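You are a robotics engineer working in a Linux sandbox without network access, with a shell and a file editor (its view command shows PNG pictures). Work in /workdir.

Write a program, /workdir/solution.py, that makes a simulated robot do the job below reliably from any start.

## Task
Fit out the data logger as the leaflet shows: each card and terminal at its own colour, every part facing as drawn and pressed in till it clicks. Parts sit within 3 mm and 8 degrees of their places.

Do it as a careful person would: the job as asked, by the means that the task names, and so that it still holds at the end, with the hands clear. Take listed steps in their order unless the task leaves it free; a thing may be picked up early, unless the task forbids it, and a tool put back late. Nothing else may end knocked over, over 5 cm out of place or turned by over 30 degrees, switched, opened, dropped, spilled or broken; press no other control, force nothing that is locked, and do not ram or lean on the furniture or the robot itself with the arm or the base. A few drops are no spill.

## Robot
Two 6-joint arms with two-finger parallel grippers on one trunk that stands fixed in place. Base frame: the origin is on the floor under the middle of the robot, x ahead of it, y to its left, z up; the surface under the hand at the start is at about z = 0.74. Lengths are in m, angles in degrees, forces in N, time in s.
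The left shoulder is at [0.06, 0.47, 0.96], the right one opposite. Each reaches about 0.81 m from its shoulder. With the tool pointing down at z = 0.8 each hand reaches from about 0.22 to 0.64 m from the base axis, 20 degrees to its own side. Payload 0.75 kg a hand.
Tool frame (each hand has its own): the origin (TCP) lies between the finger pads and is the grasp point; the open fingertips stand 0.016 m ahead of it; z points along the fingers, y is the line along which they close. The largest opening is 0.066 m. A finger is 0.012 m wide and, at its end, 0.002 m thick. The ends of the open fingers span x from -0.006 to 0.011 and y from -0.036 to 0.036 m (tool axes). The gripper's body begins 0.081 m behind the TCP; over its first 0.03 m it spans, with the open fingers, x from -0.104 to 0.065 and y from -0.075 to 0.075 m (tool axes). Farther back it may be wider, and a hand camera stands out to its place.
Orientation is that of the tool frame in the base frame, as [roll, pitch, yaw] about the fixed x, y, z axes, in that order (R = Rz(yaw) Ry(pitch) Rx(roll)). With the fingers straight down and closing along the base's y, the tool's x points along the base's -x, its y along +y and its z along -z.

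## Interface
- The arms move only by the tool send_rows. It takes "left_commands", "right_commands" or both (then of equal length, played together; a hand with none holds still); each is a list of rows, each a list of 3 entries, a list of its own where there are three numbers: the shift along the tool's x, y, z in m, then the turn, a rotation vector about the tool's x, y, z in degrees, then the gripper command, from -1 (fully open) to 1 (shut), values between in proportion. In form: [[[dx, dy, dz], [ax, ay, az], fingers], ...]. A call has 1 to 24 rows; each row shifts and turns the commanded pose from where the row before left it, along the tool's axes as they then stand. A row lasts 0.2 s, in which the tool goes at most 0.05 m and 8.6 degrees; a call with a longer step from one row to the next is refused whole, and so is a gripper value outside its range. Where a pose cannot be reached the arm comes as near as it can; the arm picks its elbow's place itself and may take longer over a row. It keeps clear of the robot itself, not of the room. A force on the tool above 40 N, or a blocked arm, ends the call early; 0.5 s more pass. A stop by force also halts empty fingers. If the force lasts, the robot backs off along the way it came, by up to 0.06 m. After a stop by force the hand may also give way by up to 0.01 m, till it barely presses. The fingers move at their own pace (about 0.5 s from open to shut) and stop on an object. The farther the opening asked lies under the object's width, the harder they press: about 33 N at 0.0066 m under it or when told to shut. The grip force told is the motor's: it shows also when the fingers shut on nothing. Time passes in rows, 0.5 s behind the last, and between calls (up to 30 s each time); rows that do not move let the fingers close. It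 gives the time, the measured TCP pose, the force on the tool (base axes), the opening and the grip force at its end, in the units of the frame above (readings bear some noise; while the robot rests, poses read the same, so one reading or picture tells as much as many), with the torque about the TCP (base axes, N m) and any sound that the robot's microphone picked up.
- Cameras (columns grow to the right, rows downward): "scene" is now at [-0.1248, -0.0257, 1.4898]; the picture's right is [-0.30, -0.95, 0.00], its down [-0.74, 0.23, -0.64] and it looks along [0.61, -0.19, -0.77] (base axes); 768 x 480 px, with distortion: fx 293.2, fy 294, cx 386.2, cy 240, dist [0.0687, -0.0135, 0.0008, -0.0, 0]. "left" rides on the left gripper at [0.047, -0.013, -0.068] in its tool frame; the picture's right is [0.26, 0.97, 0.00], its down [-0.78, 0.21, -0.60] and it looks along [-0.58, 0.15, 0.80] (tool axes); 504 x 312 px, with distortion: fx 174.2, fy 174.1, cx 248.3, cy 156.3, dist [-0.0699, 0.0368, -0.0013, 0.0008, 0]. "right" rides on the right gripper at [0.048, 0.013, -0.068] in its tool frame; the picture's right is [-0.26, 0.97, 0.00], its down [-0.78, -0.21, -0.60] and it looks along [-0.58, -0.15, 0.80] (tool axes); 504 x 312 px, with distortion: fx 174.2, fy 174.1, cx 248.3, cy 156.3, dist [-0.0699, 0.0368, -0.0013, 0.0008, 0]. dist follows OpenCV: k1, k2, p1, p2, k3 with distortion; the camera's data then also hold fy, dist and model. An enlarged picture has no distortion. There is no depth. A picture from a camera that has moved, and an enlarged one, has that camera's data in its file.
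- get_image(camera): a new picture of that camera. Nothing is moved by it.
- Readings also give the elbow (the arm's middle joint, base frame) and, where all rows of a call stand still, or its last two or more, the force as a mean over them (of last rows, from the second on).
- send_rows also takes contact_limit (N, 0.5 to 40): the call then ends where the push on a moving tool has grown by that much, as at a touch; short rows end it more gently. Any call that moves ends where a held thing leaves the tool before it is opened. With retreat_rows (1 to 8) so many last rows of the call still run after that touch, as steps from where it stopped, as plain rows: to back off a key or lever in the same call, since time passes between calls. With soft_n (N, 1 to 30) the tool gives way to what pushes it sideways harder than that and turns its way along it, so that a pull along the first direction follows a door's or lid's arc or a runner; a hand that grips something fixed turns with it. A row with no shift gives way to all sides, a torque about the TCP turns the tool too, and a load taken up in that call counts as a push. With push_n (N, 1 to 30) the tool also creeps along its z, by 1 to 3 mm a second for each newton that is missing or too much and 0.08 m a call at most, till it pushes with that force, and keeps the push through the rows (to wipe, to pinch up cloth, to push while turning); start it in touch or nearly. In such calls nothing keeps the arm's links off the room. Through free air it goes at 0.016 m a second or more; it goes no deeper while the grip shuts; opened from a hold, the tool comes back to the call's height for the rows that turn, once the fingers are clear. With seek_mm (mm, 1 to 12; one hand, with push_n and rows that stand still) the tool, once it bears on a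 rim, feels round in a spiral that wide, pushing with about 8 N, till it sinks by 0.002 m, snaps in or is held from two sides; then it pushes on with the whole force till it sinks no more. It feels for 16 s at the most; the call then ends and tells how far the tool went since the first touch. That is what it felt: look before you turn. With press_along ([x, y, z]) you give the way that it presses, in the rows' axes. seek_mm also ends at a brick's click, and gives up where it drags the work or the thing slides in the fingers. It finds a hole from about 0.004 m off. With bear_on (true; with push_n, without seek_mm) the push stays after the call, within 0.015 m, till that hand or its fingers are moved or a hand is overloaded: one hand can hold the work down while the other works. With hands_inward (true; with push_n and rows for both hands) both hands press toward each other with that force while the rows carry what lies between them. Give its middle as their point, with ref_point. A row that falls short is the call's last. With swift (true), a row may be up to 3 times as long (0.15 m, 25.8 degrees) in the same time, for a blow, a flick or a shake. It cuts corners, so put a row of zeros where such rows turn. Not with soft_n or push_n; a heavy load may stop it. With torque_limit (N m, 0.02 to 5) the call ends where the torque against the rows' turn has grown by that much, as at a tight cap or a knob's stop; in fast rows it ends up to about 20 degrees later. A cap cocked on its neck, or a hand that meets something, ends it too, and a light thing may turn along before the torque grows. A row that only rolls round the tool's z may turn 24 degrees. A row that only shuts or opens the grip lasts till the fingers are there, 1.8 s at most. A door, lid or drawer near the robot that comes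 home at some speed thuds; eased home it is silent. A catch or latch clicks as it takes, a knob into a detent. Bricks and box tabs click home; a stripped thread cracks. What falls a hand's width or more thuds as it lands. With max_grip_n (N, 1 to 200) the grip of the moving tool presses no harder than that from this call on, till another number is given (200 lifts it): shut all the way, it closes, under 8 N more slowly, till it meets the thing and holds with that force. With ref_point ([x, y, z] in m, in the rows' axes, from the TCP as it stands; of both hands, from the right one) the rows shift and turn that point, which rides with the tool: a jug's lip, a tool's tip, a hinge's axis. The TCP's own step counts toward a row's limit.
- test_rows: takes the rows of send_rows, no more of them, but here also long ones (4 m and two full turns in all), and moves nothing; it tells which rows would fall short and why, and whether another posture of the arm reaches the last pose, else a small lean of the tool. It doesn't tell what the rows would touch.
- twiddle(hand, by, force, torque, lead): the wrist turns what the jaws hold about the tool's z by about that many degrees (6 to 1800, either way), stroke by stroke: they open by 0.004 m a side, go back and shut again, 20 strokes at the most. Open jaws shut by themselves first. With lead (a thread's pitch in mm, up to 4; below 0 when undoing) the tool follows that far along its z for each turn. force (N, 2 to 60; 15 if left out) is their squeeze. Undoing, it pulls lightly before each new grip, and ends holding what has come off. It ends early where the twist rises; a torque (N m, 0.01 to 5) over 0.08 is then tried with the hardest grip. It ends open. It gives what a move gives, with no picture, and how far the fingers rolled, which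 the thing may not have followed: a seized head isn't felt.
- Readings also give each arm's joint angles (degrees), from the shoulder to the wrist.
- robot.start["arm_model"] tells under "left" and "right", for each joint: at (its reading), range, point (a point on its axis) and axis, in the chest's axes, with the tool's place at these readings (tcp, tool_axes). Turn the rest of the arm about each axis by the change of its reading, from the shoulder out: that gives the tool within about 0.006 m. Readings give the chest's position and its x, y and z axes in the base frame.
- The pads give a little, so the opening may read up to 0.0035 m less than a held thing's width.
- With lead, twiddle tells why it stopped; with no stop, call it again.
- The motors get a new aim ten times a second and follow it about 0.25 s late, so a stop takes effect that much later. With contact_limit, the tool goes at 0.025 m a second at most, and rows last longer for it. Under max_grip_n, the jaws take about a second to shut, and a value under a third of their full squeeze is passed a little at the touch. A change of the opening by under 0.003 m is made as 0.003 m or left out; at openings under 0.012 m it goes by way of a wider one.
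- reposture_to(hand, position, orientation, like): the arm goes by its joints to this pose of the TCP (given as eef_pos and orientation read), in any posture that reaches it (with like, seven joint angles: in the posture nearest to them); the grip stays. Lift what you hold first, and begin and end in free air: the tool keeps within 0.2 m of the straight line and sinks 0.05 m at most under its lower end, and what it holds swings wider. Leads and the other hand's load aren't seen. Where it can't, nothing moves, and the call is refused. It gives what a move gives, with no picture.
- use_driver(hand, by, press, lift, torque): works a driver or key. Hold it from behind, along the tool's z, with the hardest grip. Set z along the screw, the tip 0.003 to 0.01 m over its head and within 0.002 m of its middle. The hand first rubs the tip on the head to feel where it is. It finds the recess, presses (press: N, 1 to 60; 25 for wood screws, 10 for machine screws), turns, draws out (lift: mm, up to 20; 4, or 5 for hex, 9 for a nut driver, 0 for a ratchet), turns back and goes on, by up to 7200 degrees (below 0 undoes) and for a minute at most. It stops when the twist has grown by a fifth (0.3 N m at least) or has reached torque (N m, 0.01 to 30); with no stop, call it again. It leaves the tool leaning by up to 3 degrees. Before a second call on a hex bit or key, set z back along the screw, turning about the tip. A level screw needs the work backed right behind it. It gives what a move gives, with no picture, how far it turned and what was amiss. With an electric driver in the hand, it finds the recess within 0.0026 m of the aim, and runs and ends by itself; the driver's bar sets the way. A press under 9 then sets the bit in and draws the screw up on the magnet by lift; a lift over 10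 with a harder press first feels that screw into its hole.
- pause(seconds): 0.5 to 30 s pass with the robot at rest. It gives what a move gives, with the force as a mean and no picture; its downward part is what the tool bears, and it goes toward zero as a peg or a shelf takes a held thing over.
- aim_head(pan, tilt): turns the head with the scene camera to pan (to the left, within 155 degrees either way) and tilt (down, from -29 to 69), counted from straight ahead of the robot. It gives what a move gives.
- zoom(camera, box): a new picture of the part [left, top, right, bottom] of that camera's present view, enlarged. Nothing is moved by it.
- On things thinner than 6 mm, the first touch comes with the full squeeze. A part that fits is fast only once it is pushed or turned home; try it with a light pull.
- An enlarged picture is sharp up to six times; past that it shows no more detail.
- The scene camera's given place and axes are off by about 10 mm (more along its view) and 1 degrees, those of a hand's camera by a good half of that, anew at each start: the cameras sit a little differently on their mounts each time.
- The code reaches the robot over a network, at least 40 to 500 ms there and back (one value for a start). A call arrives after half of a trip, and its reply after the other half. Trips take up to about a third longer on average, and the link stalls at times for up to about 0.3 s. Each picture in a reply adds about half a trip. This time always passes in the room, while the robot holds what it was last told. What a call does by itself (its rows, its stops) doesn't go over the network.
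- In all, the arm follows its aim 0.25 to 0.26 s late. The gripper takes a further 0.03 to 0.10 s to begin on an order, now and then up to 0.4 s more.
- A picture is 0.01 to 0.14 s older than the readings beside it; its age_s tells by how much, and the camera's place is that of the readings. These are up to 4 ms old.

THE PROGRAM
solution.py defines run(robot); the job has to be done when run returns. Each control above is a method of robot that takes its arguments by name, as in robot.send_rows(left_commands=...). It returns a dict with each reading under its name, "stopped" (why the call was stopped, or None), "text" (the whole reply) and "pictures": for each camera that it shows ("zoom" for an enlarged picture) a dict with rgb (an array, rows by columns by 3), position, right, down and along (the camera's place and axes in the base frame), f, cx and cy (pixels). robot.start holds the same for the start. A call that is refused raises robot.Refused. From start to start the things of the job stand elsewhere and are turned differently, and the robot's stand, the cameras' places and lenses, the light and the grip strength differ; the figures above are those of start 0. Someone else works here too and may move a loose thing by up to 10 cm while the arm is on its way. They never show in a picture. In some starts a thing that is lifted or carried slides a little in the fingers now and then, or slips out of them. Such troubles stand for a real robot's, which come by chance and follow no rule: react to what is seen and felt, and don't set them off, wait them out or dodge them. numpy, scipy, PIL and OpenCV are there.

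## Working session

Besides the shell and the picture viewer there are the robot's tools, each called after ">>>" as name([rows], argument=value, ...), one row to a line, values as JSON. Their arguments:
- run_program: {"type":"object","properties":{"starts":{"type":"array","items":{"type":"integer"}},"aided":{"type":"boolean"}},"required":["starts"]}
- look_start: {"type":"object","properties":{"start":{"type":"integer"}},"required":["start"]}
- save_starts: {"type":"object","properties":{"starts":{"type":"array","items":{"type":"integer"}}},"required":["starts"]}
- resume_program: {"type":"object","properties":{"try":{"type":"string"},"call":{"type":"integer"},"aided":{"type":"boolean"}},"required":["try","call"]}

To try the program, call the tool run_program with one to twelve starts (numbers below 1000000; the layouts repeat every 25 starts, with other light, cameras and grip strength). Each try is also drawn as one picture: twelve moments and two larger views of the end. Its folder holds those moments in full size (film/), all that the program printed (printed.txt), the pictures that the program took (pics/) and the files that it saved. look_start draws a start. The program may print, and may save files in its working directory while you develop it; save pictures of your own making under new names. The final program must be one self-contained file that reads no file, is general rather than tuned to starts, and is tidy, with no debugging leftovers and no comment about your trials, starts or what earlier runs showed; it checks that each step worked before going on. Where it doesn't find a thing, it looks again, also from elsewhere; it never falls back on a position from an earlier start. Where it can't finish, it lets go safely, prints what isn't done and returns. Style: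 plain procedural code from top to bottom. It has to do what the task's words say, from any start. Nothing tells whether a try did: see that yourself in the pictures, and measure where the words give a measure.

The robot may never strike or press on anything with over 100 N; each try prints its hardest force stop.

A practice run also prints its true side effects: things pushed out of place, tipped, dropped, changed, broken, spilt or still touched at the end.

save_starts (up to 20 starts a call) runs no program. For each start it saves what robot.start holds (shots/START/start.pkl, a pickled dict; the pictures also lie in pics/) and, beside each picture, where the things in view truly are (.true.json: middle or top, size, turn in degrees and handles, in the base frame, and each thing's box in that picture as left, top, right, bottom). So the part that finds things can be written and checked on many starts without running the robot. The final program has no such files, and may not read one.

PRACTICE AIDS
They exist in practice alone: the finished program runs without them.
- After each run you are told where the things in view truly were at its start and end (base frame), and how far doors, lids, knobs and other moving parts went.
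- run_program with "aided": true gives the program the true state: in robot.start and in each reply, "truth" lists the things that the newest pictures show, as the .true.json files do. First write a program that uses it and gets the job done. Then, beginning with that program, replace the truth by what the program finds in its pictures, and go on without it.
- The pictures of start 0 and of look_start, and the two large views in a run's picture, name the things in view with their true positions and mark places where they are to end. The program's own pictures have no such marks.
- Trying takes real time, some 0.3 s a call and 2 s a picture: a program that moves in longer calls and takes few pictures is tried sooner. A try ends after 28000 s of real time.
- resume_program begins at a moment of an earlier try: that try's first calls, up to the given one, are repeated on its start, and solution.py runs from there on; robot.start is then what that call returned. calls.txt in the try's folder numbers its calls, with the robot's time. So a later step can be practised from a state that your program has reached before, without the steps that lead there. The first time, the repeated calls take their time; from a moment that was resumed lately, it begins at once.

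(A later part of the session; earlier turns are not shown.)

```bash
cd /workdir; cat src/a_shapes.py src/b_things.py
```

```text
"""Fits out the data logger: four cards, the retainer, the radio and three terminals.

Every thing is known by its shape and is found by laying that shape's edges on the cameras' pictures. A planner
chooses the hand and the grip, and sets a part down on the way where no single grip serves. Lengths are in mm,
angles in degrees, poses are 4 x 4 matrices in the base frame.
"""
from itertools import product

import cv2
import numpy as np
from numpy.linalg import inv, norm
from scipy.spatial import cKDTree
from scipy.spatial.transform import Rotation

RANDOM = np.random.default_rng(0)


# ---------------------------------------------------------------- poses

def pose(R=np.eye(3), p=(0, 0, 0)):
    T = np.tile(np.eye(4), np.shape(R)[:-2] + (1, 1))
    T[..., :3, :3] = R
    T[..., :3, 3] = p
    return T


def shift(x=0.0, y=0.0, z=0.0):
    return pose(p=(x, y, z))


def spin(axis, angle):
    """A turn, or many, about one coordinate axis."""
    a = np.radians(angle)
    i, j = (axis + 1) % 3, (axis + 2) % 3
    T = np.tile(np.eye(4), np.shape(a) + (1, 1))
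    T[..., i, i] = T[..., j, j] = np.cos(a)
    T[..., j, i], T[..., i, j] = np.sin(a), -np.sin(a)
    return T


def turn_of(T):
    return Rotation.from_matrix(T[..., :3, :3]).as_rotvec(degrees=True)


def nudged(T, x, pivot):
    """T shifted by x[:3] and turned by x[3:] about the pivot, for one x or many."""
    R = Rotation.from_rotvec(x[..., 3:], degrees=True).as_matrix()
    return pose(R, pivot + x[..., :3] - R @ pivot) @ T


def apply(T, P):
    P = np.asarray(P, float)
    moved_points = P @ np.swapaxes(T[..., :3, :3], -1, -2)
    return moved_points + (T[..., None, :3, 3] if T.ndim > 2 and P.ndim > 1 else T[..., :3, 3])


def unit(v):
    return v / np.maximum(norm(v, axis=-1, keepdims=True), 1e-12)


def first_of(row):
    return row[0]


def doubt(sizes, axes=np.eye(4)):
    """The covariance of a shift and a turn that are uncertain by these sizes along the given axes."""
    R = np.kron(np.eye(2), axes[:3, :3])
    return R @ np.diag(np.square(sizes)) @ R.T


# ---------------------------------------------------------------- shapes

def ring(x0, x1, y0, y1, z, r=0.0):
    """A rectangle at height z, anticlockwise, with corners of radius r."""
    if r == 0:
        return np.array([[x1, y1, z], [x0, y1, z], [x0, y0, z], [x1, y0, z]], float)
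    corners = [(x1 - r, y1 - r), (x0 + r, y1 - r), (x0 + r, y0 + r), (x1 - r, y0 + r)]
    return np.array([[x + r * np.cos(a), y + r * np.sin(a), z] for k, (x, y) in enumerate(corners)
                     for a in np.radians(90 * k + np.arange(0, 91, 30))])


def circle(x, y, z, r):
    a = np.radians(np.arange(0, 360, 22.5))
    return np.c_[x + r * np.cos(a), y + r * np.sin(a), np.full(len(a), z)]


def loft(*rings):
    """A convex solid through rings of equally many corners, given from the bottom up."""
    V = np.array(rings, float)
    W = np.roll(V, -1, 1)
    side = unit(np.cross(W[1:] - V[:-1], V[1:] - W[:-1]))
    caps = unit(np.cross(V, W).sum(1)[[0, -1]]) * [[-1], [1]]
    n = V.shape[1]
    around = np.concatenate([np.tile(caps[0], (1, n, 1)), side, np.tile(caps[1], (1, n, 1))])
    edges = np.concatenate([np.stack([V, W, around[:-1], around[1:]], 2).reshape(-1, 4, 3),
                            np.stack([V[:-1], V[1:], np.roll(side, 1, 1), side], 2).reshape(-1, 4, 3)])
    normals = np.r_[side.reshape(-1, 3), caps]
    corners = V.reshape(-1, 3)
    return dict(edges=edges, sharp=(edges[:, 2] * edges[:, 3]).sum(1) < 0.8, corners=corners,
                planes=np.c_[normals, -(normals @ corners.T).max(1)])


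def box(x0, x1, y0, y1, z0, z1, r=0.0):
    return loft(ring(x0, x1, y0, y1, z0, r), ring(x0, x1, y0, y1, z1, r))


def rod(x, y, r, z0, z1):
    return loft(circle(x, y, z0, r), circle(x, y, z1, r))


def pebble(x0, x1, y0, y1, z0, z1, r):
    """A box with all its edges rounded."""
    steps = [(r - r * np.sin(a), r - r * np.cos(a)) for a in np.radians([10, 37, 63, 90])]
    levels = [(z0 + dz, e) for e, dz in steps] + [(z1 - dz, e) for e, dz in steps[::-1]]
    return loft(*[ring(x0 + e, x1 - e, y0 + e, y1 - e, z, r - e) for z, e in levels])


def line(points, normal=(0, 0, 1)):
    """A line through the points that is seen from the side of the normal and hides nothing."""
    V = np.array(points, float)
    n = np.tile(normal, (len(V) - 1, 1))
    return dict(edges=np.stack([V[:-1], V[1:], n, n], 1), sharp=np.ones(len(n), bool), corners=V, planes=None)


def mark(outline):
    """An outline drawn on a top face. Its short normal keeps it out of grazing views."""
    return line(np.r_[outline, outline[:1]], (0, 0, 0.1))


def moved(shapes, T):
    out = []
    for s in shapes:
        edges = s['edges'] @ T[:3, :3].T
        edges[:, :2] += T[:3, 3]
        planes = None if s['planes'] is None else s['planes'] @ inv(T)
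        out.append(dict(s, edges=edges, corners=apply(T, s['corners']), planes=planes))
    return out


def wall(x0, x1, y0, y1, z0, z1, cut_x, cut_y):
    """A box whose top is bevelled at x1 and at y0."""
    return loft(ring(x0, x1, y0, y1, z0), ring(x0, x1, y0, y1, z1 - cut_x - cut_y),
                ring(x0, x1 - cut_x, y0 + cut_y, y1, z1))


def pocket(x, y, hx, hy, thick, z0, z1, lead, cheek=None):
    """Walls with a lead-in round an opening of half sizes hx, hy; with cheek, the long sides are only stubs."""
    spans = [(-hx, hx)] if cheek is None else [(-hx, cheek - hx), (hx - cheek, hx)]
    walls = [wall(-hx - thick, -hx, -hy - thick, hy + thick, z0, z1, lead, 0)]
    walls += [wall(a, b, hy, hy + thick, z0, z1, 0, lead) for a, b in spans]
    return moved(walls + moved(walls, spin(2, 180)), shift(x, y))


# ---------------------------------------------------------------- the things of the job
# The chassis' frame has its origin on the jig under the middle of the chassis, x to the rear and y to the left.

TABLE = 740.0
JIG = 8.0
BOARD = 21.6
TIP = np.array([2.6, 0, 16])  # the middle of the fingertips in the tool's frame
PADS = np.array([2.6, 0, 9])  # where the fingers bear on what they hold
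SLOTS = {'power card': 62, 'processor card': 34, 'input card': 6, 'memory card': -22}
RACK = (142, 182, 222, 262)
SOCKETS = {'two way terminal': (2, 62), 'three way terminal': (3, 18), 'four way terminal': (4, -34)}
# The logarithms of red and of blue against green, beside those of the grey jig.
TINTS = {'table': (-0.27, 0.23), 'power card': (0.95, 0), 'processor card': (0.23, 0.65), 'input card': (-0.68, -0.38),
         'memory card': (0.2, -1.1), 'card retainer': (0.02, -0.04), 'radio module': (-0.52, 0.5),
         'two way terminal': (0.6, -0.75), 'three way terminal': (-0.57, -0.54), 'four way terminal': (0, -0.02)}


def fixture_shapes():
    """The jig with its rack, and the empty chassis on it."""
    shapes = [box(-128, 111.5, -300, 300, -JIG, 0, 10), box(-68, 68, -100, 100, 0, 20, 5),
              box(-65, 65, -96.5, 96.5, 20, BOARD, 4), box(-47, -37, -81, -71, BOARD, 23)]
    rim = [box(-72.5, -69.5, -104.4, 104.4, 0, 4.2), box(-69.5, 69.5, -104.4, -101.4, 0, 4.2)]
    shapes += rim + moved(rim, spin(2, 180))
    shapes += [mark(circle(x, y, BOARD, 2.4)) for x in (-59, 59) for y in (-91, 91)]
    for y in SLOTS.values():
        shapes += [box(-29, -21, y - 8, y + 8, BOARD, 22.6)] + pocket(30, y, 15.5, 1.3, 3, BOARD, 28.6, 1.2)
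        shapes += pocket(20, y, 35.25, 1.3, 4, BOARD, 51.7, 2, 4.75)
    for y in RACK:
        shapes += pocket(0, y, 35.25, 1.3, 4, 0, 22, 2, 4.75)
    for y in (86, -46):
        shapes += [rod(44, y, 5, BOARD, 82.1), loft(circle(44, y, 82.1, 2.5), circle(44, y, 88.3, 2.5),
                                                    circle(44, y, 89.3, 1.5))]
    for ways, y in SOCKETS.values():
        shapes += pocket(-50, y, 6.4, 3.75 * ways + 0.4, 2, BOARD, 29.3, 1)
    return shapes + pocket(28, -76, 15.4, 10.4, 2, BOARD, 26.8, 1)


def grips_across(axis, width, points, cost=0.0):
    """Tool poses in a part's frame that close along one of its axes with the fingertips at one of the points."""
    across = (spin(2, 90), np.eye(4), spin(0, 90))[axis]
    return [(shift(*p) @ across @ spin(1, angle) @ spin(2, flip) @ shift(*-TIP), width, cost)
            for p in points for angle in range(0, 360, 6) for flip in (0, 180)]


def resting(shapes, middle, up):
    """The pose in which a part lies on the plane z = 0 with that side up and its middle over the origin."""
    T = pose(Rotation.align_vectors([[0, 0, 1]], [unit(np.array(up, float))])[0].as_matrix()) @ shift(*-middle)
    return shift(z=-min(apply(T, s['corners'])[:, 2].min() for s in shapes)) @ T


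def make_part(name, shapes, middle, homes, depth, grips, ups, presses, catch=(0, 0, -1000)):
    """The first of the shapes has the part's colour. homes: where it may end. depth: how far it goes in. ups: the
    sides that can lie up. presses: where a finger presses it home. catch: where a push must aim not to wedge it.
    rough: the shapes by which it is looked for. twins: the turns that leave those the same, and that only its holes
    tell apart."""
    middle = np.array(middle, float)
    return dict(name=name, shapes=shapes, middle=middle, homes=homes, depth=depth, presses=presses, catch=catch,
                grips=np.array([g[0] for g in grips]), widths=np.array([g[1] for g in grips]),
                costs=np.array([g[2] for g in grips]), rests=[resting(shapes, middle, up) for up in ups],
                corners=np.concatenate([s['corners'] for s in shapes] + [[middle]]), rough=shapes, twins=[np.eye(4)],
                T=None, lodged=False, done=False, votes=[], margin=np.inf)


def make_card(name):
    shapes = [pebble(-28, 4, -7, 7, 56, 74, 2), box(-35, 35, -0.8, 0.8, 5.4, 60), box(-5, 25, -0.8, 0.8, 0, 5.4),
              mark(ring(-25.5, 1.5, -4, 4, 74.1))]
    grips = [grip for grip in grips_across(1, 14, [(-1, 0, 62)]) if grip[0][0, 2] > 0.1]
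    grips += grips_across(1, 14, [(-8, 0, 62)], 0.4) + grips_across(1, 14, [(-18, 0, 62)], 1.5)
    grips += grips_across(0, 32, [(-12, 0, 66)], 3.0)
    grips = [(G, width, cost + (G[2, 0] < 0)) for G, width, cost in grips]  # the camera sees it better from above
    return make_part(name, shapes, (-4, 0, 48), [shift(20, SLOTS[name], BOARD)], 24.7, grips,
                     [(0, 1, 0.1), (0, -1, 0.1)], [(-3, 0, 74)], (10, 0, 5))


def make_retainer():
    holes = [mark(circle(0, y, 10, 2.7)) for y in (-66, 66)]
    shapes = [box(-7, 7, -73, 73, 0, 10, 3)] + holes + moved(holes, shift(z=10) @ spin(1, 180))
    turns = [np.eye(4)] + [shift(z=5) @ spin(axis, 180) @ shift(z=-5) for axis in range(3)]
    grips = sum((grips_across(0, 14, [(0, y, 5)], (y / 45) ** 2) for y in (-66, -54, -40, -20, 0, 20, 40, 54, 66)), [])
    return make_part('card retainer', shapes, (0, 0, 5), [shift(44, 20, 82.1) @ T for T in turns], 7.2, grips,
                     [(0, 0, 1), (1, 0, 0)], [(0, 0, 10), (0, -50, 10), (0, 50, 10)])


def make_radio():
    antenna = loft(circle(11, 0, 24.2, 2.9), circle(11, 0, 25.7, 3.9), circle(11, 0, 47, 3.9), circle(11, 0, 48.5, 2.9))
    shapes = [pebble(-18, 18, -12, 12, 7.3, 19.4, 2), box(-15, 15, -10, 10, 0, 7.3), box(-14, 4, -9, 9, 19.4, 20.4),
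              rod(11, 0, 2.9, 19.4, 24.2), antenna]
    grips = grips_across(0, 36, [(0, 0, 12.5)]) + grips_across(1, 24, [(0, 0, 12.5)])
    grips += grips_across(2, 20.4, [(-6, 0, 10.2)], 1.0)
    grips += [(shift(11, 0, z) @ spin(2, a) @ G, width, cost) for z in (35, 43) for a in range(0, 180, 10)
              for G, width, cost in grips_across(0, 8, [(0, 0, 0)], 5.0) if G[2, 2] < -0.3]
    return make_part('radio module', shapes, (0, 0, 12), [shift(28, -76, BOARD)], 5.2, grips,
                     [(0, 0, 1), (0, 1, 0), (0, -1, 0), (1, 0, 0), (-1, 0, 0)], [(-4, 0, 20.4)])


def make_terminal(name):
    ways, y = SOCKETS[name]
    w = 3.75 * ways
    shapes = [loft(ring(-5.3, 5.3, 0.7 - w, w - 0.7, 0), ring(-6, 6, -w, w, 0.7), ring(-6, 6, -w, w, 20)),
              box(-4, 6, -w, w, 20, 23)]
    for s in shapes:
        real = (s['edges'][:, :2, 2] != 20).any(1) | (s['edges'][:, :2, 0] < 0).all(1)
        s.update(edges=s['edges'][real], sharp=s['sharp'][real])
    holes = []
    for place in 7.5 * np.arange(ways) - w + 3.75:
        holes += [mark(circle(1, place, 23, 2.65))] + moved([mark(ring(10.8, 14.1, place - 1.5, place + 1.5, 6))], spin(1, -90))
    grips = grips_across(1, 2 * w, [(0, 0, 14)]) + grips_across(0, 12, [(0, 0, 14)], 0.5)
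    grips += grips_across(2, 23, [(0.5, 0, 11.5)], 0.5)
    part = make_part(name, shapes + holes, (0, 0, 11.5), [shift(-50, y, BOARD)], 7.7, grips,
                     [(0, 0, 1), (1, 0, 0), (0, 1, 0)], [(1, 0, 23)])
    turns = [spin(0, a) @ spin(2, b) for a in range(0, 360, 90 if ways == 3 else 180) for b in (0, 180)]
    return dict(part, rough=[box(-6, 6, -w, w, 0, 23)], holes=holes, twins=shift(z=11.5) @ turns @ shift(z=-11.5))


FIXTURE = fixture_shapes()
PARTS = [make_card(name) for name in reversed(SLOTS)] + [make_retainer(), make_radio()]
PARTS += [make_terminal(name) for name in SOCKETS]
CARD_PLACES = np.array([shift(y=y) for y in RACK] + [shift(20, y, BOARD + 6) for y in SLOTS.values()])  # unclicked
WORLD = {'chassis': None, 'scene': np.eye(4), 'clicks': 0}


def standing_shapes(but=None):
    """In the chassis' frame: the fixture and those parts that stand in it."""
    shapes = list(FIXTURE)
    for part in PARTS:
        if part is not but and part['lodged']:
            shapes += moved(part['shapes'], inv(WORLD['chassis']) @ part['T'])
    return shapes


def loose_shapes(but=None):
    return [s for part in PARTS if part is not but and part['T'] is not None and not part['lodged']
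            for s in moved(part['shapes'], part['T'])]
```

```bash
cd /workdir; cat src/c_vision.py src/d_arms.py
```

```text
# ---------------------------------------------------------------- laying shapes on pictures

def camera_pose(picture):
    axes = np.c_[picture['right'], picture['down'], picture['along']]
    return pose(Rotation.from_matrix(axes).as_matrix(), np.array(picture['position']) * 1000)


def tone_of(rgb):
    return cv2.GaussianBlur(np.log(rgb.astype(np.float32) + 25), (0, 0), 0.8)


def tint_of(rgb):
    tone = np.log(cv2.GaussianBlur(rgb, (0, 0), 1).astype(np.float32) + 8)
    return tone[..., [0, 2]] - tone[..., 1:2]


def flow_of(tone, grain):
    """The edges at each pixel as a vector at twice their angle, of length near 1 where they are clear."""
    dx, dy = cv2.Sobel(tone, cv2.CV_32F, 1, 0) / 4, cv2.Sobel(tone, cv2.CV_32F, 0, 1) / 4
    xx, xy, yy = (dx * dx).sum(2), (dx * dy).sum(2), (dy * dy).sum(2)
    return (np.dstack([xx - yy, 2 * xy]) / (xx + yy + grain ** 2)[..., None]).astype(np.float32)


def make_view(camera, picture, T, cover=()):
    """An enlarged picture, taken from T with the shapes of cover in the way, made ready for finding edges."""
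    rgb = np.ascontiguousarray(picture['rgb'])
    tone = tone_of(rgb)
    grain = 2.0 * np.median(norm(tone[2:] - tone[:-2], axis=2)) + 0.01
    return dict(camera=camera, rgb=rgb, tone=tone, grain=grain, flow=flow_of(tone, 2 * grain), T=T, cover=list(cover),
                f=float(picture['f']), c=np.array([picture['cx'], picture['cy']], float))


def project(view, P):
    Q = apply(inv(view['T']), P)
    return Q[..., :2] / np.maximum(Q[..., 2:], 1e-3) * view['f'] + view['c']


def inside(view, uv, margin=4):
    height, width = view['rgb'].shape[:2]
    return (uv > margin).all(-1) & (uv < [width - 1 - margin, height - 1 - margin]).all(-1)


def sample(image, uv):
    flat = uv.astype(np.float32).reshape(-1, uv.shape[-2], 2)
    out = cv2.remap(image, flat, None, cv2.INTER_LINEAR, borderMode=cv2.BORDER_REPLICATE)
    return out.reshape(uv.shape[:-1] + image.shape[2:])


def hidden(P, eye, shapes):
    """Which of the points P lie behind or in one of the solids, seen from the eye."""
    out = np.zeros(len(P), bool)
    ray = P - eye
    length = norm(ray, axis=1)
    for s in shapes:
        if s['planes'] is None:
            continue
        low, high = s['corners'].min(0), s['corners'].max(0)
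        middle = (low + high) / 2 - eye
        along = np.clip(ray @ middle / length ** 2, 0, 1)
        near = np.flatnonzero(~out & (norm(along[:, None] * ray - middle, axis=1) < norm(high - low) / 2))
        if len(near):
            a = s['planes'][:, :3] @ eye + s['planes'][:, 3] + 0.01
            b = ray[near] @ s['planes'][:, :3].T
            t = -a / np.where(np.abs(b) < 1e-9, 1e-9, b)
            out[near] = np.where(b <= -1e-9, t, 0).max(1).clip(0) < np.where(b > -1e-9, t, 1).min(1).clip(None, 1)
    return out


def edge_points(shapes, T, view, gap=5.0):
    """Points about gap pixels apart on the edges that the view shows of the shapes at T; their pixels and normals."""
    edges = np.concatenate([s['edges'] for s in shapes])
    sharp = np.concatenate([s['sharp'] for s in shapes])
    eye = apply(inv(T), view['T'][:3, 3])
    facing = (unit(eye - edges[:, 0])[:, None] * edges[:, 2:]).sum(2)
    index = np.flatnonzero(np.where(sharp, facing.max(1) > 0.03, facing[:, 0] * facing[:, 1] < 0))
    a, b = edges[index, 0], edges[index, 1]
    steps = norm(np.cross(b - a, unit(a + b - 2 * eye)), axis=1) * view['f'] / norm((a + b) / 2 - eye, axis=1) / gap
    marks = np.arange(0.5, steps.sum())
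    k = np.searchsorted(np.cumsum(steps), marks)
    part = (np.cumsum(steps)[k] - marks) / steps[k]
    P, way = a[k] + (b - a)[k] * part[:, None], unit(b - a)[k]
    uv = project(view, apply(T, P))
    keep = np.flatnonzero(inside(view, uv))
    lifted = P[keep] + 0.3 * unit(eye - P[keep])
    keep = keep[~hidden(lifted, eye, shapes) & ~hidden(apply(T, lifted), view['T'][:3, 3], view['cover'])]
    tangent = unit(project(view, apply(T, P[keep] + 0.1 * way[keep])) - uv[keep])
    view['last'] = index[k][keep], part[keep]  #D
    return P[keep], uv[keep], tangent[:, ::-1] * [1, -1]


def find_edges(view, uv, normal, reach):
    """For each point the offsets along its normal of the steps in colour near it, and how clear they are."""
    offsets = np.arange(-reach - 2, reach + 2.1, 1.0)
    across = uv[:, None] + offsets[:, None] * normal[:, None]
    along = normal[:, None, ::-1] * [1, -1]
    profile = sum(sample(view['tone'], across + k * along) for k in (-2, -1, 0, 1, 2)) / 5
    slope = norm(profile[:, 2:] - profile[:, :-2], axis=2)
    a, b, c = slope[:, :-2], slope[:, 1:-1], slope[:, 2:]
    peak = (b >= a) & (b > c)
    place = offsets[2:-2] + np.where(peak, 0.5 * (c - a) / np.maximum(2 * b - a - c, 1e-6), 0)
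    clear = peak * b ** 3 / (b ** 3 + view['grain'] ** 3)
    return place, clear * (0.5 + 0.5 * b / (b + 4 * view['grain']))


def fit(shapes, T, views, spread, pivot, x, reaches=(6, 3)):
    """Refines the nudge x of T till the shapes' edges lie on those of the views.

    Gives the nudge, the share of the edges that were found, and the information matrix."""
    prior = inv(spread)
    score, H = 0.0, prior
    for reach in reaches:
        sets = [(view, *edge_points(shapes, nudged(T, x, pivot), view)) for view in views]
        sets = [(view, P, uv, normal, *find_edges(view, uv, normal, reach)) for view, P, uv, normal in sets
                if len(P) > 8]
        if not sets:
            return x, 0.0, prior
        for blur in np.geomspace(reach / 2, max(0.8, reach / 6), 6):
            H, g, hits = prior.copy(), -prior @ x, []
            for view, P, first, normal, place, clear in sets:
                X = apply(nudged(T, x, pivot), P)
                uv = project(view, X)
                gaps = place - ((uv - first) * normal).sum(1)[:, None]
                pulls = clear * np.exp(-0.5 * (gaps / blur) ** 2)
                total = pulls.sum(1)
                gap, weight = (pulls * gaps).sum(1) / (total + 1e-9), total / (total + 0.15) / (3 * blur ** 2)
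                depth = (X - view['T'][:3, 3]) @ view['T'][:3, 2]
                d = np.c_[normal * view['f'], -((uv - view['c']) * normal).sum(1)] @ view['T'][:3, :3].T
                J = np.c_[d, np.radians(np.cross(X - pivot - x[:3], d))] / depth[:, None]
                H += J.T @ (J * weight[:, None])
                g += J.T @ (gap * weight)
                hits.append(pulls.max(1))
            x = x + np.linalg.solve(H, g)
            score = np.concatenate(hits).mean()
    return x, score, H


def edge_hits(view, uv, normal):
    """How well the view shows an edge at each of these pixels."""
    place, clear = find_edges(view, uv, normal, 2)
    return (clear * np.exp(-0.5 * place ** 2)).max(1)


def evidence(shapes, T, view):
    """How many more of the shapes' edge points the view shows than it lacks, roughly."""
    _, uv, normal = edge_points(shapes, T, view, 2.0)
    return (edge_hits(view, uv, normal) - 0.3).sum() if len(uv) > 7 else 0.0


def agreement(shapes, T, view):
    """How well a close view shows the shapes at T, by those edges that it would not show without them.

    The edges of their main direction count for no more than the rest."""
    _, uv, normal = edge_points(shapes, T, view, 2.0)
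    shown = len(uv) / (len(edge_points(shapes, T, dict(view, cover=[]), 2.0)[0]) + 1)
    fresh = view['known'].query(np.c_[uv, 2 * doubled(normal)])[0] > 2.2
    if fresh.sum() < 25:
        return 0.0
    hits, ways = edge_hits(view, uv[fresh], normal[fresh]), doubled(normal[fresh])
    alike = ways @ ways.T > 0.7
    main = alike[alike.sum(1).argmax()]
    return np.sqrt(hits[main].sum() * hits[~main].sum() / (main.sum() + 2) / ((~main).sum() + 2)) * min(0.4 + shown, 1)


def doubled(normal):
    """Directions in the form of a view's flow, in which opposite ones are the same."""
    return np.c_[normal[:, 0] ** 2 - normal[:, 1] ** 2, 2 * normal[:, 0] * normal[:, 1]].astype(np.float32)


def locate(shapes, T, views, spread, pivot, count=4000):
    """Searches the poses near T, within the covariance spread about the pivot, for the one that the views show."""
    sets = []
    for view in views:
        P, uv, normal = edge_points(shapes, T, view, 3.0)
        chosen = RANDOM.permutation(len(P))[:160]
        if len(P) > 8:
            sets.append((view, P[chosen], doubled(normal[chosen])))
    if not sets:
        return dict(T=T, x=np.zeros(6), score=0.0, merit=0.0, H=inv(spread))
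    root = np.linalg.cholesky(spread)
    view, P, _ = sets[0]
    trial = project(view, apply(nudged(T, RANDOM.normal(size=(50, 6)) @ root.T, pivot), P))
    scatter = np.median(norm(trial - np.median(trial, 0), axis=2))
    best = np.zeros((1, 6))
    for size, keep in ((1.3, 60), (0.4, 30), (0.15, count)):
        Z = best[RANDOM.integers(len(best), size=count)] + size * RANDOM.normal(size=(count, 6))
        poses, blur = nudged(T, Z @ root.T, pivot), float(np.clip(size * scatter / 6, 1.2, 8))
        merit = sum((sample(cv2.GaussianBlur(view['flow'], (0, 0), blur), project(view, apply(poses, P))) * way)
                    .sum(2).mean(1) for view, P, way in sets)
        best = Z[np.argsort(-merit * np.exp(-0.004 * (Z ** 2).sum(1)))[:keep]]
    pixels = project(sets[0][0], apply(nudged(T, best[:400] @ root.T, pivot), sets[0][1]))
    fresh, results = np.ones(len(pixels), bool), [fit(shapes, T, views, spread, pivot, np.zeros(6))]
    while fresh.any() and len(results) < 4:
        k = fresh.argmax()
        fresh &= norm(pixels - pixels[k], axis=2).mean(1) > 3
        results.append(fit(shapes, T, views, spread, pivot, root @ best[k]))
    merit, x, score, H = max(((r[1] - 0.002 * r[0] @ inv(spread) @ r[0], *r) for r in results), key=first_of)
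    return dict(T=nudged(T, x, pivot), x=x, score=score, merit=merit, H=H)


# ---------------------------------------------------------------- the arms

SIDE = {'left': 1, 'right': -1}
LOW = np.array([-175, -104, 12, -175, 0, -175])
HIGH = np.array([175, 70, 178, 175, 126, 175])
SAG = np.array([0, -1.1, -0.45, 0, 0, 0])  # how far the command must lead each joint against its weight
STICTION = np.array([0.04, 0.6, 0.2, 0.0, 0.05, 0.0])  # and how much farther to set it going
STIFFNESS = np.array([5.5, 5.1, 4.8, 1.1, 2.3, 0.7])  # N m a degree
ARMS = {hand: dict(grip=-1.0, slack=np.zeros(6), adrift=True, held=None, error=np.zeros(9),
                   doubt=np.diag(np.square([1.5, 1.5, 2, 2.5, 2.5, 2.5, 10, 10, 5]))) for hand in SIDE}


def frames(hand, q):
    """The frames of the six joints and of the tool, for one set of joint angles or many."""
    q, s = np.asarray(q, float), SIDE[hand]
    waist = shift(60, 470 * s, 960) @ spin(2, -s * q[..., 0])
    shoulder = waist @ spin(1, q[..., 1])
    elbow = shoulder @ shift(60, 0, 300) @ spin(1, q[..., 2])
    forearm = elbow @ shift(z=300) @ spin(2, -s * q[..., 3])
    wrist = forearm @ spin(1, q[..., 4])
    roll = wrist @ spin(2, -s * q[..., 5])
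    return waist, shoulder, elbow, forearm, wrist, roll, roll @ shift(z=199.7)


def jacobian(hand, point=(0, 0, 0)):
    """The shift of a point of the tool, and the tool's turn, for each degree of each joint."""
    F, s = frames(hand, ARMS[hand]['q'] + ARMS[hand]['error'][:6]), SIDE[hand]
    axes = np.array([-s * F[k][:3, 2] if k in (0, 3, 5) else F[k][:3, 1] for k in range(6)])
    levers = np.array([apply(F[6], point) - F[k][:3, 3] for k in range(6)])
    return np.r_[np.radians(np.cross(axes, levers)).T, axes.T]


def solve_joints(hand, T):
    """The joint angles that put an ideal arm's tool at T; where that is too far, the arm is stretched."""
    s = SIDE[hand]
    d = T[..., :3, 3] - 199.7 * T[..., :3, 2] - [60, 470 * s, 960]
    upper, offset = np.hypot(60, 300), np.arctan2(60, 300)
    cosine = ((d ** 2).sum(-1) - upper ** 2 - 300 ** 2) / (600 * upper)
    bend = np.arccos(cosine.clip(-1, 1))
    lift = np.arctan2(np.hypot(d[..., 0], d[..., 1]), d[..., 2])
    lift = lift - np.arctan2(300 * np.sin(bend), upper + 300 * np.cos(bend))
    heading = np.arctan2(d[..., 1], d[..., 0])
    R = spin(1, -np.degrees(lift + bend)) @ spin(2, -np.degrees(heading)) @ T
    return np.degrees(np.stack([-s * heading, lift - offset, bend + offset, -s * np.arctan2(R[..., 1, 2], R[..., 0, 2]),
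                                np.arccos(R[..., 2, 2].clip(-1, 1)), -s * np.arctan2(R[..., 2, 1], -R[..., 2, 0])], -1))


def tool_at(hand, q):
    """Where the tool truly is when the joints read q, by what the hand's camera has shown of the arm's errors."""
    error = ARMS[hand]['error']
    return shift(*error[6:]) @ frames(hand, q + error[:6])[6]


def joints_for(hand, T):
    """What the joints read when the tool truly is at T."""
    error = ARMS[hand]['error']
    q = solve_joints(hand, shift(*-error[6:]) @ T) - error[:6]
    return (q + 180) % 360 - 180


def tool_now(hand):
    return tool_at(hand, ARMS[hand]['q'])


def tool_doubt(hand):
    """How the tool's true pose hangs on the arm's errors, and how uncertain it therefore is."""
    J = np.c_[jacobian(hand), np.eye(6)[:, :3]]
    return J, J @ ARMS[hand]['doubt'] @ J.T + doubt([0.3, 0.3, 0.3, 0.1, 0.1, 0.1])


def leaning(heading, lean, flip=0):
    """The tool pointing down and leaning toward the heading; with a flip of 180 its camera is on the upper side."""
    return spin(2, heading) @ spin(1, 180 - np.asarray(lean, float)) @ spin(2, flip)


def note_reply(reply):
    """Takes in the readings. The farther an arm has gone, the less its known errors hold."""
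    drift = np.diag(np.square([0.02, 0.03, 0.04, 0.07, 0.06, 0.07, 0.1, 0.1, 0.1]))
    for hand, arm in ARMS.items():
        turn = Rotation.from_euler('xyz', reply[hand + '_orientation'], degrees=True).as_matrix()
        T = pose(turn, np.array(reply[hand + '_eef_pos']) * 1000)
        q = solve_joints(hand, T)
        way = min(np.abs(q - arm.get('q', q)).max(), 40.0)
        arm.update(read=T, q=q, width=reply[hand + '_gripper_width'] * 1000, force=np.array(reply[hand + '_force']))
        if np.trace(tool_doubt(hand)[1][:3, :3]) < 36:
            arm['doubt'] = arm['doubt'] + drift * way
    WORLD['clicks'] += 'snap' in str(reply.get('heard'))
    if reply.get('heard'): print('  heard', reply['heard'])  #D
    return reply


def slack_for(hand, q, step, slack=0.0):
    """How far the command must lead the joints at q for that step. The shoulder sticks the more the more it lifts."""
    F = frames(hand, q)
    lifting = max(norm((F[4] - F[0])[:2, 3]) - 270, 0) / 385
    return np.clip(slack + 8 * step, -STICTION - [0, lifting, 0, 0, 0, 0], STICTION)


def jump(robot, hand, q):
    """Goes by the joints to q, which also makes the commanded pose known; or by rows. Tells whether it got there."""
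    arm = ARMS[hand]
    slack = slack_for(hand, q, q - arm['q'])
    T = frames(hand, np.maximum(q + SAG + slack, LOW + 4))[6]
    angles = Rotation.from_matrix(T[:3, :3]).as_euler('xyz', degrees=True)
    try:
        reply = note_reply(robot.reposture_to(hand=hand, position=(T[:3, 3] / 1000).tolist(),
                                              orientation=angles.tolist(), like=np.insert(q, 2, 0).tolist()))
    except robot.Refused:
        print('  refused', hand, arm['q'].round(), q.round(), sys.exc_info()[1])  #D
        arm['slack'] = slack
        return not arm['adrift'] and send(robot, hand, [q + SAG + slack], 25)
    arm.update(aim=T, slack=slack, adrift=bool(reply['stopped']) or np.abs(q - arm['q'])[:3].max() > 4)
    if arm['adrift']: print('  jump stop', hand, q.round(), (q - arm['q']).round(1), arm['force'], reply['stopped'])  #D
    return not arm['adrift']


def anchor(robot, hand):
    """After a stop, which leaves the commanded pose unknown, commands the arm to stay where it is."""
    arm = ARMS[hand]
    if arm['adrift'] and not jump(robot, hand, arm['q']):
        arm.update(aim=arm['read'], adrift=False)


def between(hand, a, b, pace):
    """Joint angles from a to b, a left out, so close that the tool goes less than pace and 7.5 degrees at a time."""
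    T = frames(hand, np.linspace(a, b, 21))[6]
    D = inv(T[:-1]) @ T[1:]
    count = 20 * max(norm(D[:, :3, 3], axis=1).max() / pace, norm(turn_of(D), axis=1).max() / 7.5)
    return np.linspace(a, b, int(count) + 2)[1:]


def send(robot, hand, commands, pace=6.0, hold=1):
    """Commands the joints through these angles, by rows in whole tenths of a mm. Tells whether the arm kept up."""
    arm, rows = ARMS[hand], []
    for q in commands:
        for T in frames(hand, between(hand, solve_joints(hand, arm['aim']), np.maximum(q, LOW + 4), pace))[6]:
            step = inv(arm['aim']) @ T
            step[:3, 3] = step[:3, 3].round(1)
            rows.append([(step[:3, 3] / 1000).tolist(), turn_of(step).tolist(), arm['grip']])
            arm['aim'] = arm['aim'] @ step
    rows += [[[0, 0, 0], [0, 0, 0], arm['grip']]] * hold
    for k in range(0, len(rows), 24):
        reply = note_reply(robot.send_rows(**{hand + '_commands': rows[k:k + 24]}))
        if reply['stopped']:
            break
    JOINTS.append((hand, sys._getframe(1).f_code.co_name, sys._getframe(2).f_code.co_name, CALLS[0], len(rows), solve_joints(hand, arm['aim']), arm['q'], arm['force'], arm['held'] is not None))  #D
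    arm['adrift'] = bool(reply['stopped']) or np.abs(solve_joints(hand, arm['aim']) - arm['q'])[:3].max() > 6
    if arm['adrift']: print('  stop', hand, arm['force'], (solve_joints(hand, arm['aim']) - arm['q']).round(1), reply['stopped'])  #D
    return not arm['adrift']


def glide(robot, hand, height):
    """Takes the tool straight up through free air, as far as the arm can follow."""
    anchor(robot, hand)
    arm, commands = ARMS[hand], []
    last = arm['q']
    for z in np.arange(5, height + 1, 5):
        q = joints_for(hand, shift(z=z) @ tool_now(hand))
        if np.abs(q - last).max() > 30 or (q < LOW + 6).any() or (q > HIGH + 10).any():
            break
        arm['slack'] = slack_for(hand, q, q - last, arm['slack'])
        commands.append(q + SAG + arm['slack'])
        last = q
    start = tool_now(hand)  #D
    send(robot, hand, commands, 8)
    print('  glid', height, (apply(tool_now(hand), TIP) - apply(start, TIP)).round(1), turn_of(tool_now(hand) @ inv(start)).round(1), arm['q'][2].round())  #D


def steer(robot, hand, T, points):
    """One small step that takes the points, which ride with the tool, toward their places at T.

    Shoulder and elbow stick when they turn back, so the other joints stand in for them where they can."""
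    anchor(robot, hand)
    arm, now, middle = ARMS[hand], tool_now(hand), np.mean(points, 0)
    x = np.r_[apply(T, middle) - apply(now, middle), turn_of(T @ inv(now))] * [0.6, 0.6, 1, 0.6, 0.6, 0.6]
    fineness = 1 / np.array([0.3, 0.3, 0.6] + [18 / max(norm(points - middle, axis=1).max(), 30)] * 3)
    A, b = jacobian(hand, middle) * fineness[:, None], x * fineness
    command, options = solve_joints(hand, arm['aim']), []
    arm['slack'][1] = min(arm['slack'][1], (command - arm['q'] - SAG)[1] + 0.3)
    for free in ([1, 1, 1, 1, 1, 1], [1, 0, 1, 1, 1, 1], [1, 1, 0, 1, 1, 1], [1, 0, 0, 1, 1, 1]):
        step = np.linalg.solve((A * free).T @ (A * free) + 0.2 * np.eye(6), (A * free).T @ b)
        options.append((((A @ step - b) ** 2).sum() + 5 * (step[1] < 0) + 5 * (step[2] * arm['slack'][2] < 0), step))
    step = min(options, key=first_of)[1]
    step = step / max(np.abs(step).max() / 4, 1)
    before, arm['slack'] = arm['slack'], slack_for(hand, arm['q'], step, arm['slack'])
    return send(robot, hand, [command + step + arm['slack'] - before])


def gap_to(hand, T, points):
    """How far the points that ride with the tool are off their plumb lines at T at worst, and how high the lowest is."""
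    gaps = apply(tool_now(hand), points) - apply(T, points)
    return norm(gaps[:, :2], axis=1).max(), gaps[:, 2].min()


def bearing(hand):
    """Whether something pushes the tool up with more than the joints' friction would feign."""
    return ARMS[hand]['force'][2] > 4.5


def sink(robot, hand, T, points, pace):
    """Lowers the points that ride with the tool to their places at T, or till it bears. Gives the height that is left."""
    behind, allowed = 0.0, 0.7
    for _ in range(50):
        off, high = gap_to(hand, T, points)
        off = max(off, norm(turn_of(T @ inv(tool_now(hand)))) - 0.6)
        if high < -1.5 or max(off, high) < allowed or behind > (1.5 if bearing(hand) else 10):
            break
        step = np.clip(high - off, 0.3, pace) * (high > -0.5)
        if not steer(robot, hand, shift(z=high - step) @ T, points):
            break
        gone = high - gap_to(hand, T, points)[1]
        trace('sink', hand, T, points)  #D
        behind = 0.0 if gone > max(step / 2, 0.5) else behind + step - gone
        allowed += 0.07 * (high < 2)
    return gap_to(hand, T, points)[1]


def feel(robot, hand, T, points):
    """Lowers the points to their places at T. Where they bear on a rim, it leads them round in a widening spiral."""
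    touches = 0
    for _ in range(25):
        high = gap_to(hand, T, points)[1]
        touches += bearing(hand)
        if high < 0.5 or touches > 12:
            break
        aside = circle(0, 0, 0, np.clip(touches / 4 - 0.5, 0, 2))[3 * touches % 16]
        if not steer(robot, hand, shift(*aside) @ shift(z=high - (0.2 if bearing(hand) else 1.8)) @ T, points):
            break
        trace('feel', hand, T, points)  #D


def relax(robot, hand):
    """Takes the load off the joints, so that the tool stays where it is when it lets go."""
    anchor(robot, hand)
    arm = ARMS[hand]
    arm['slack'] = np.zeros(6)
    send(robot, hand, [arm['q'] + SAG])


def slide(robot, hand, way, limit, point, shake=0.0, slant=(0, 0)):
    """Moves the tool up or down its plumb line by way, or till something clicks or withstands a force of limit.

    A command beyond an obstacle would push the soft arm aside. So where the tool is held up, each joint is wound up
    for its share of a push at the point, along that line or by slant aside of it, while a smaller force circles round
    to shake the part free. Tells whether it went all the way."""
    anchor(robot, hand)
    arm, start, clicks, up = ARMS[hand], tool_now(hand), WORLD['clicks'], np.sign(way)
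    arm['slack'] = slack_for(hand, arm['q'], joints_for(hand, shift(z=3 * up) @ start) - arm['q'])
    round_about = np.r_[circle(0, 0, 0, 1)[::2], [[1, 0, 0], [0, 0, 0]]]
    gone, moved_by, effort = 0.0, 2.0 * (up > 0), 0.0
    for _ in range(45):
        if gone > abs(way) - 1 or effort > limit or WORLD['clicks'] > clicks or norm(arm['force']) > 34:
            break
        step = np.clip(moved_by + 1, 0.5, min(3, abs(way) - gone))
        forces = effort * unit(np.r_[slant, up])[None]
        if shake and moved_by < 1 and effort < 22:
            forces = forces + min(shake * effort, 4) * round_about
        q = joints_for(hand, shift(z=up * (gone + step)) @ start) + SAG + arm['slack']
        if not send(robot, hand, q + np.degrees(forces @ jacobian(hand, point)[:3]) / 1000 / STIFFNESS):
            break
        moved_by = up * (apply(tool_now(hand), point) - apply(start, point))[2] - gone
        if VERBOSE: print('    slide', round(effort, 1), (apply(tool_now(hand), point) - apply(start, point)).round(1), turn_of(tool_now(hand) @ inv(start)).round(1), arm['force'])  #D
        gone += moved_by
        effort = max(effort + min(3 - 1.3 * moved_by, 3.5), 0)
    print('  slid', round(up * gone, 1), 'of', round(way, 1), 'effort', round(effort, 1), arm['force'], (apply(tool_now(hand), point) - apply(start, point))[:2].round(1))  #D
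    relax(robot, hand)
    return gone > abs(way) - 1


def set_fingers(robot, hand, opening):
    """Opens the fingers to that width, or shuts them with 0. Gives the width that they have come to."""
    anchor(robot, hand)
    ARMS[hand]['grip'] = float(np.clip(1 - opening / 33, -1, 1))
    send(robot, hand, [], hold=4)
    return ARMS[hand]['width']


def finger_shapes(width):
    """The fingers, each a wedge on a thick root, so far as they hide things from their hand's camera."""
    wedge, root = ((-27, 19, 4, 28, -40), (-3.3, 8.3, -0.5, 2.6, 16.7)), ((-28, 34, 7, 26, -60), (-27, 26, 6, 26, -42))
    return [loft(*[ring(x0, x1, *sorted([s * (width / 2 + inner), s * (width / 2 + outer)]), z)
                   for x0, x1, inner, outer, z in piece]) for piece in (wedge, root) for s in (-1, 1)]


def finger_outline(width):
    """The fingers' edges as their own hand's camera sees them."""
    edge = np.array([[13.7, 15.5, -15], [7.5, 1.76, 16], [7.5, 0, 16], [-2.3, 0, 16], [-18.8, 4.5, -30]])
    return [line(((edge + [0, width / 2, 0]) * [1, s, 1])[::s], (1, 0, 0)) for s in (-1, 1)]
```

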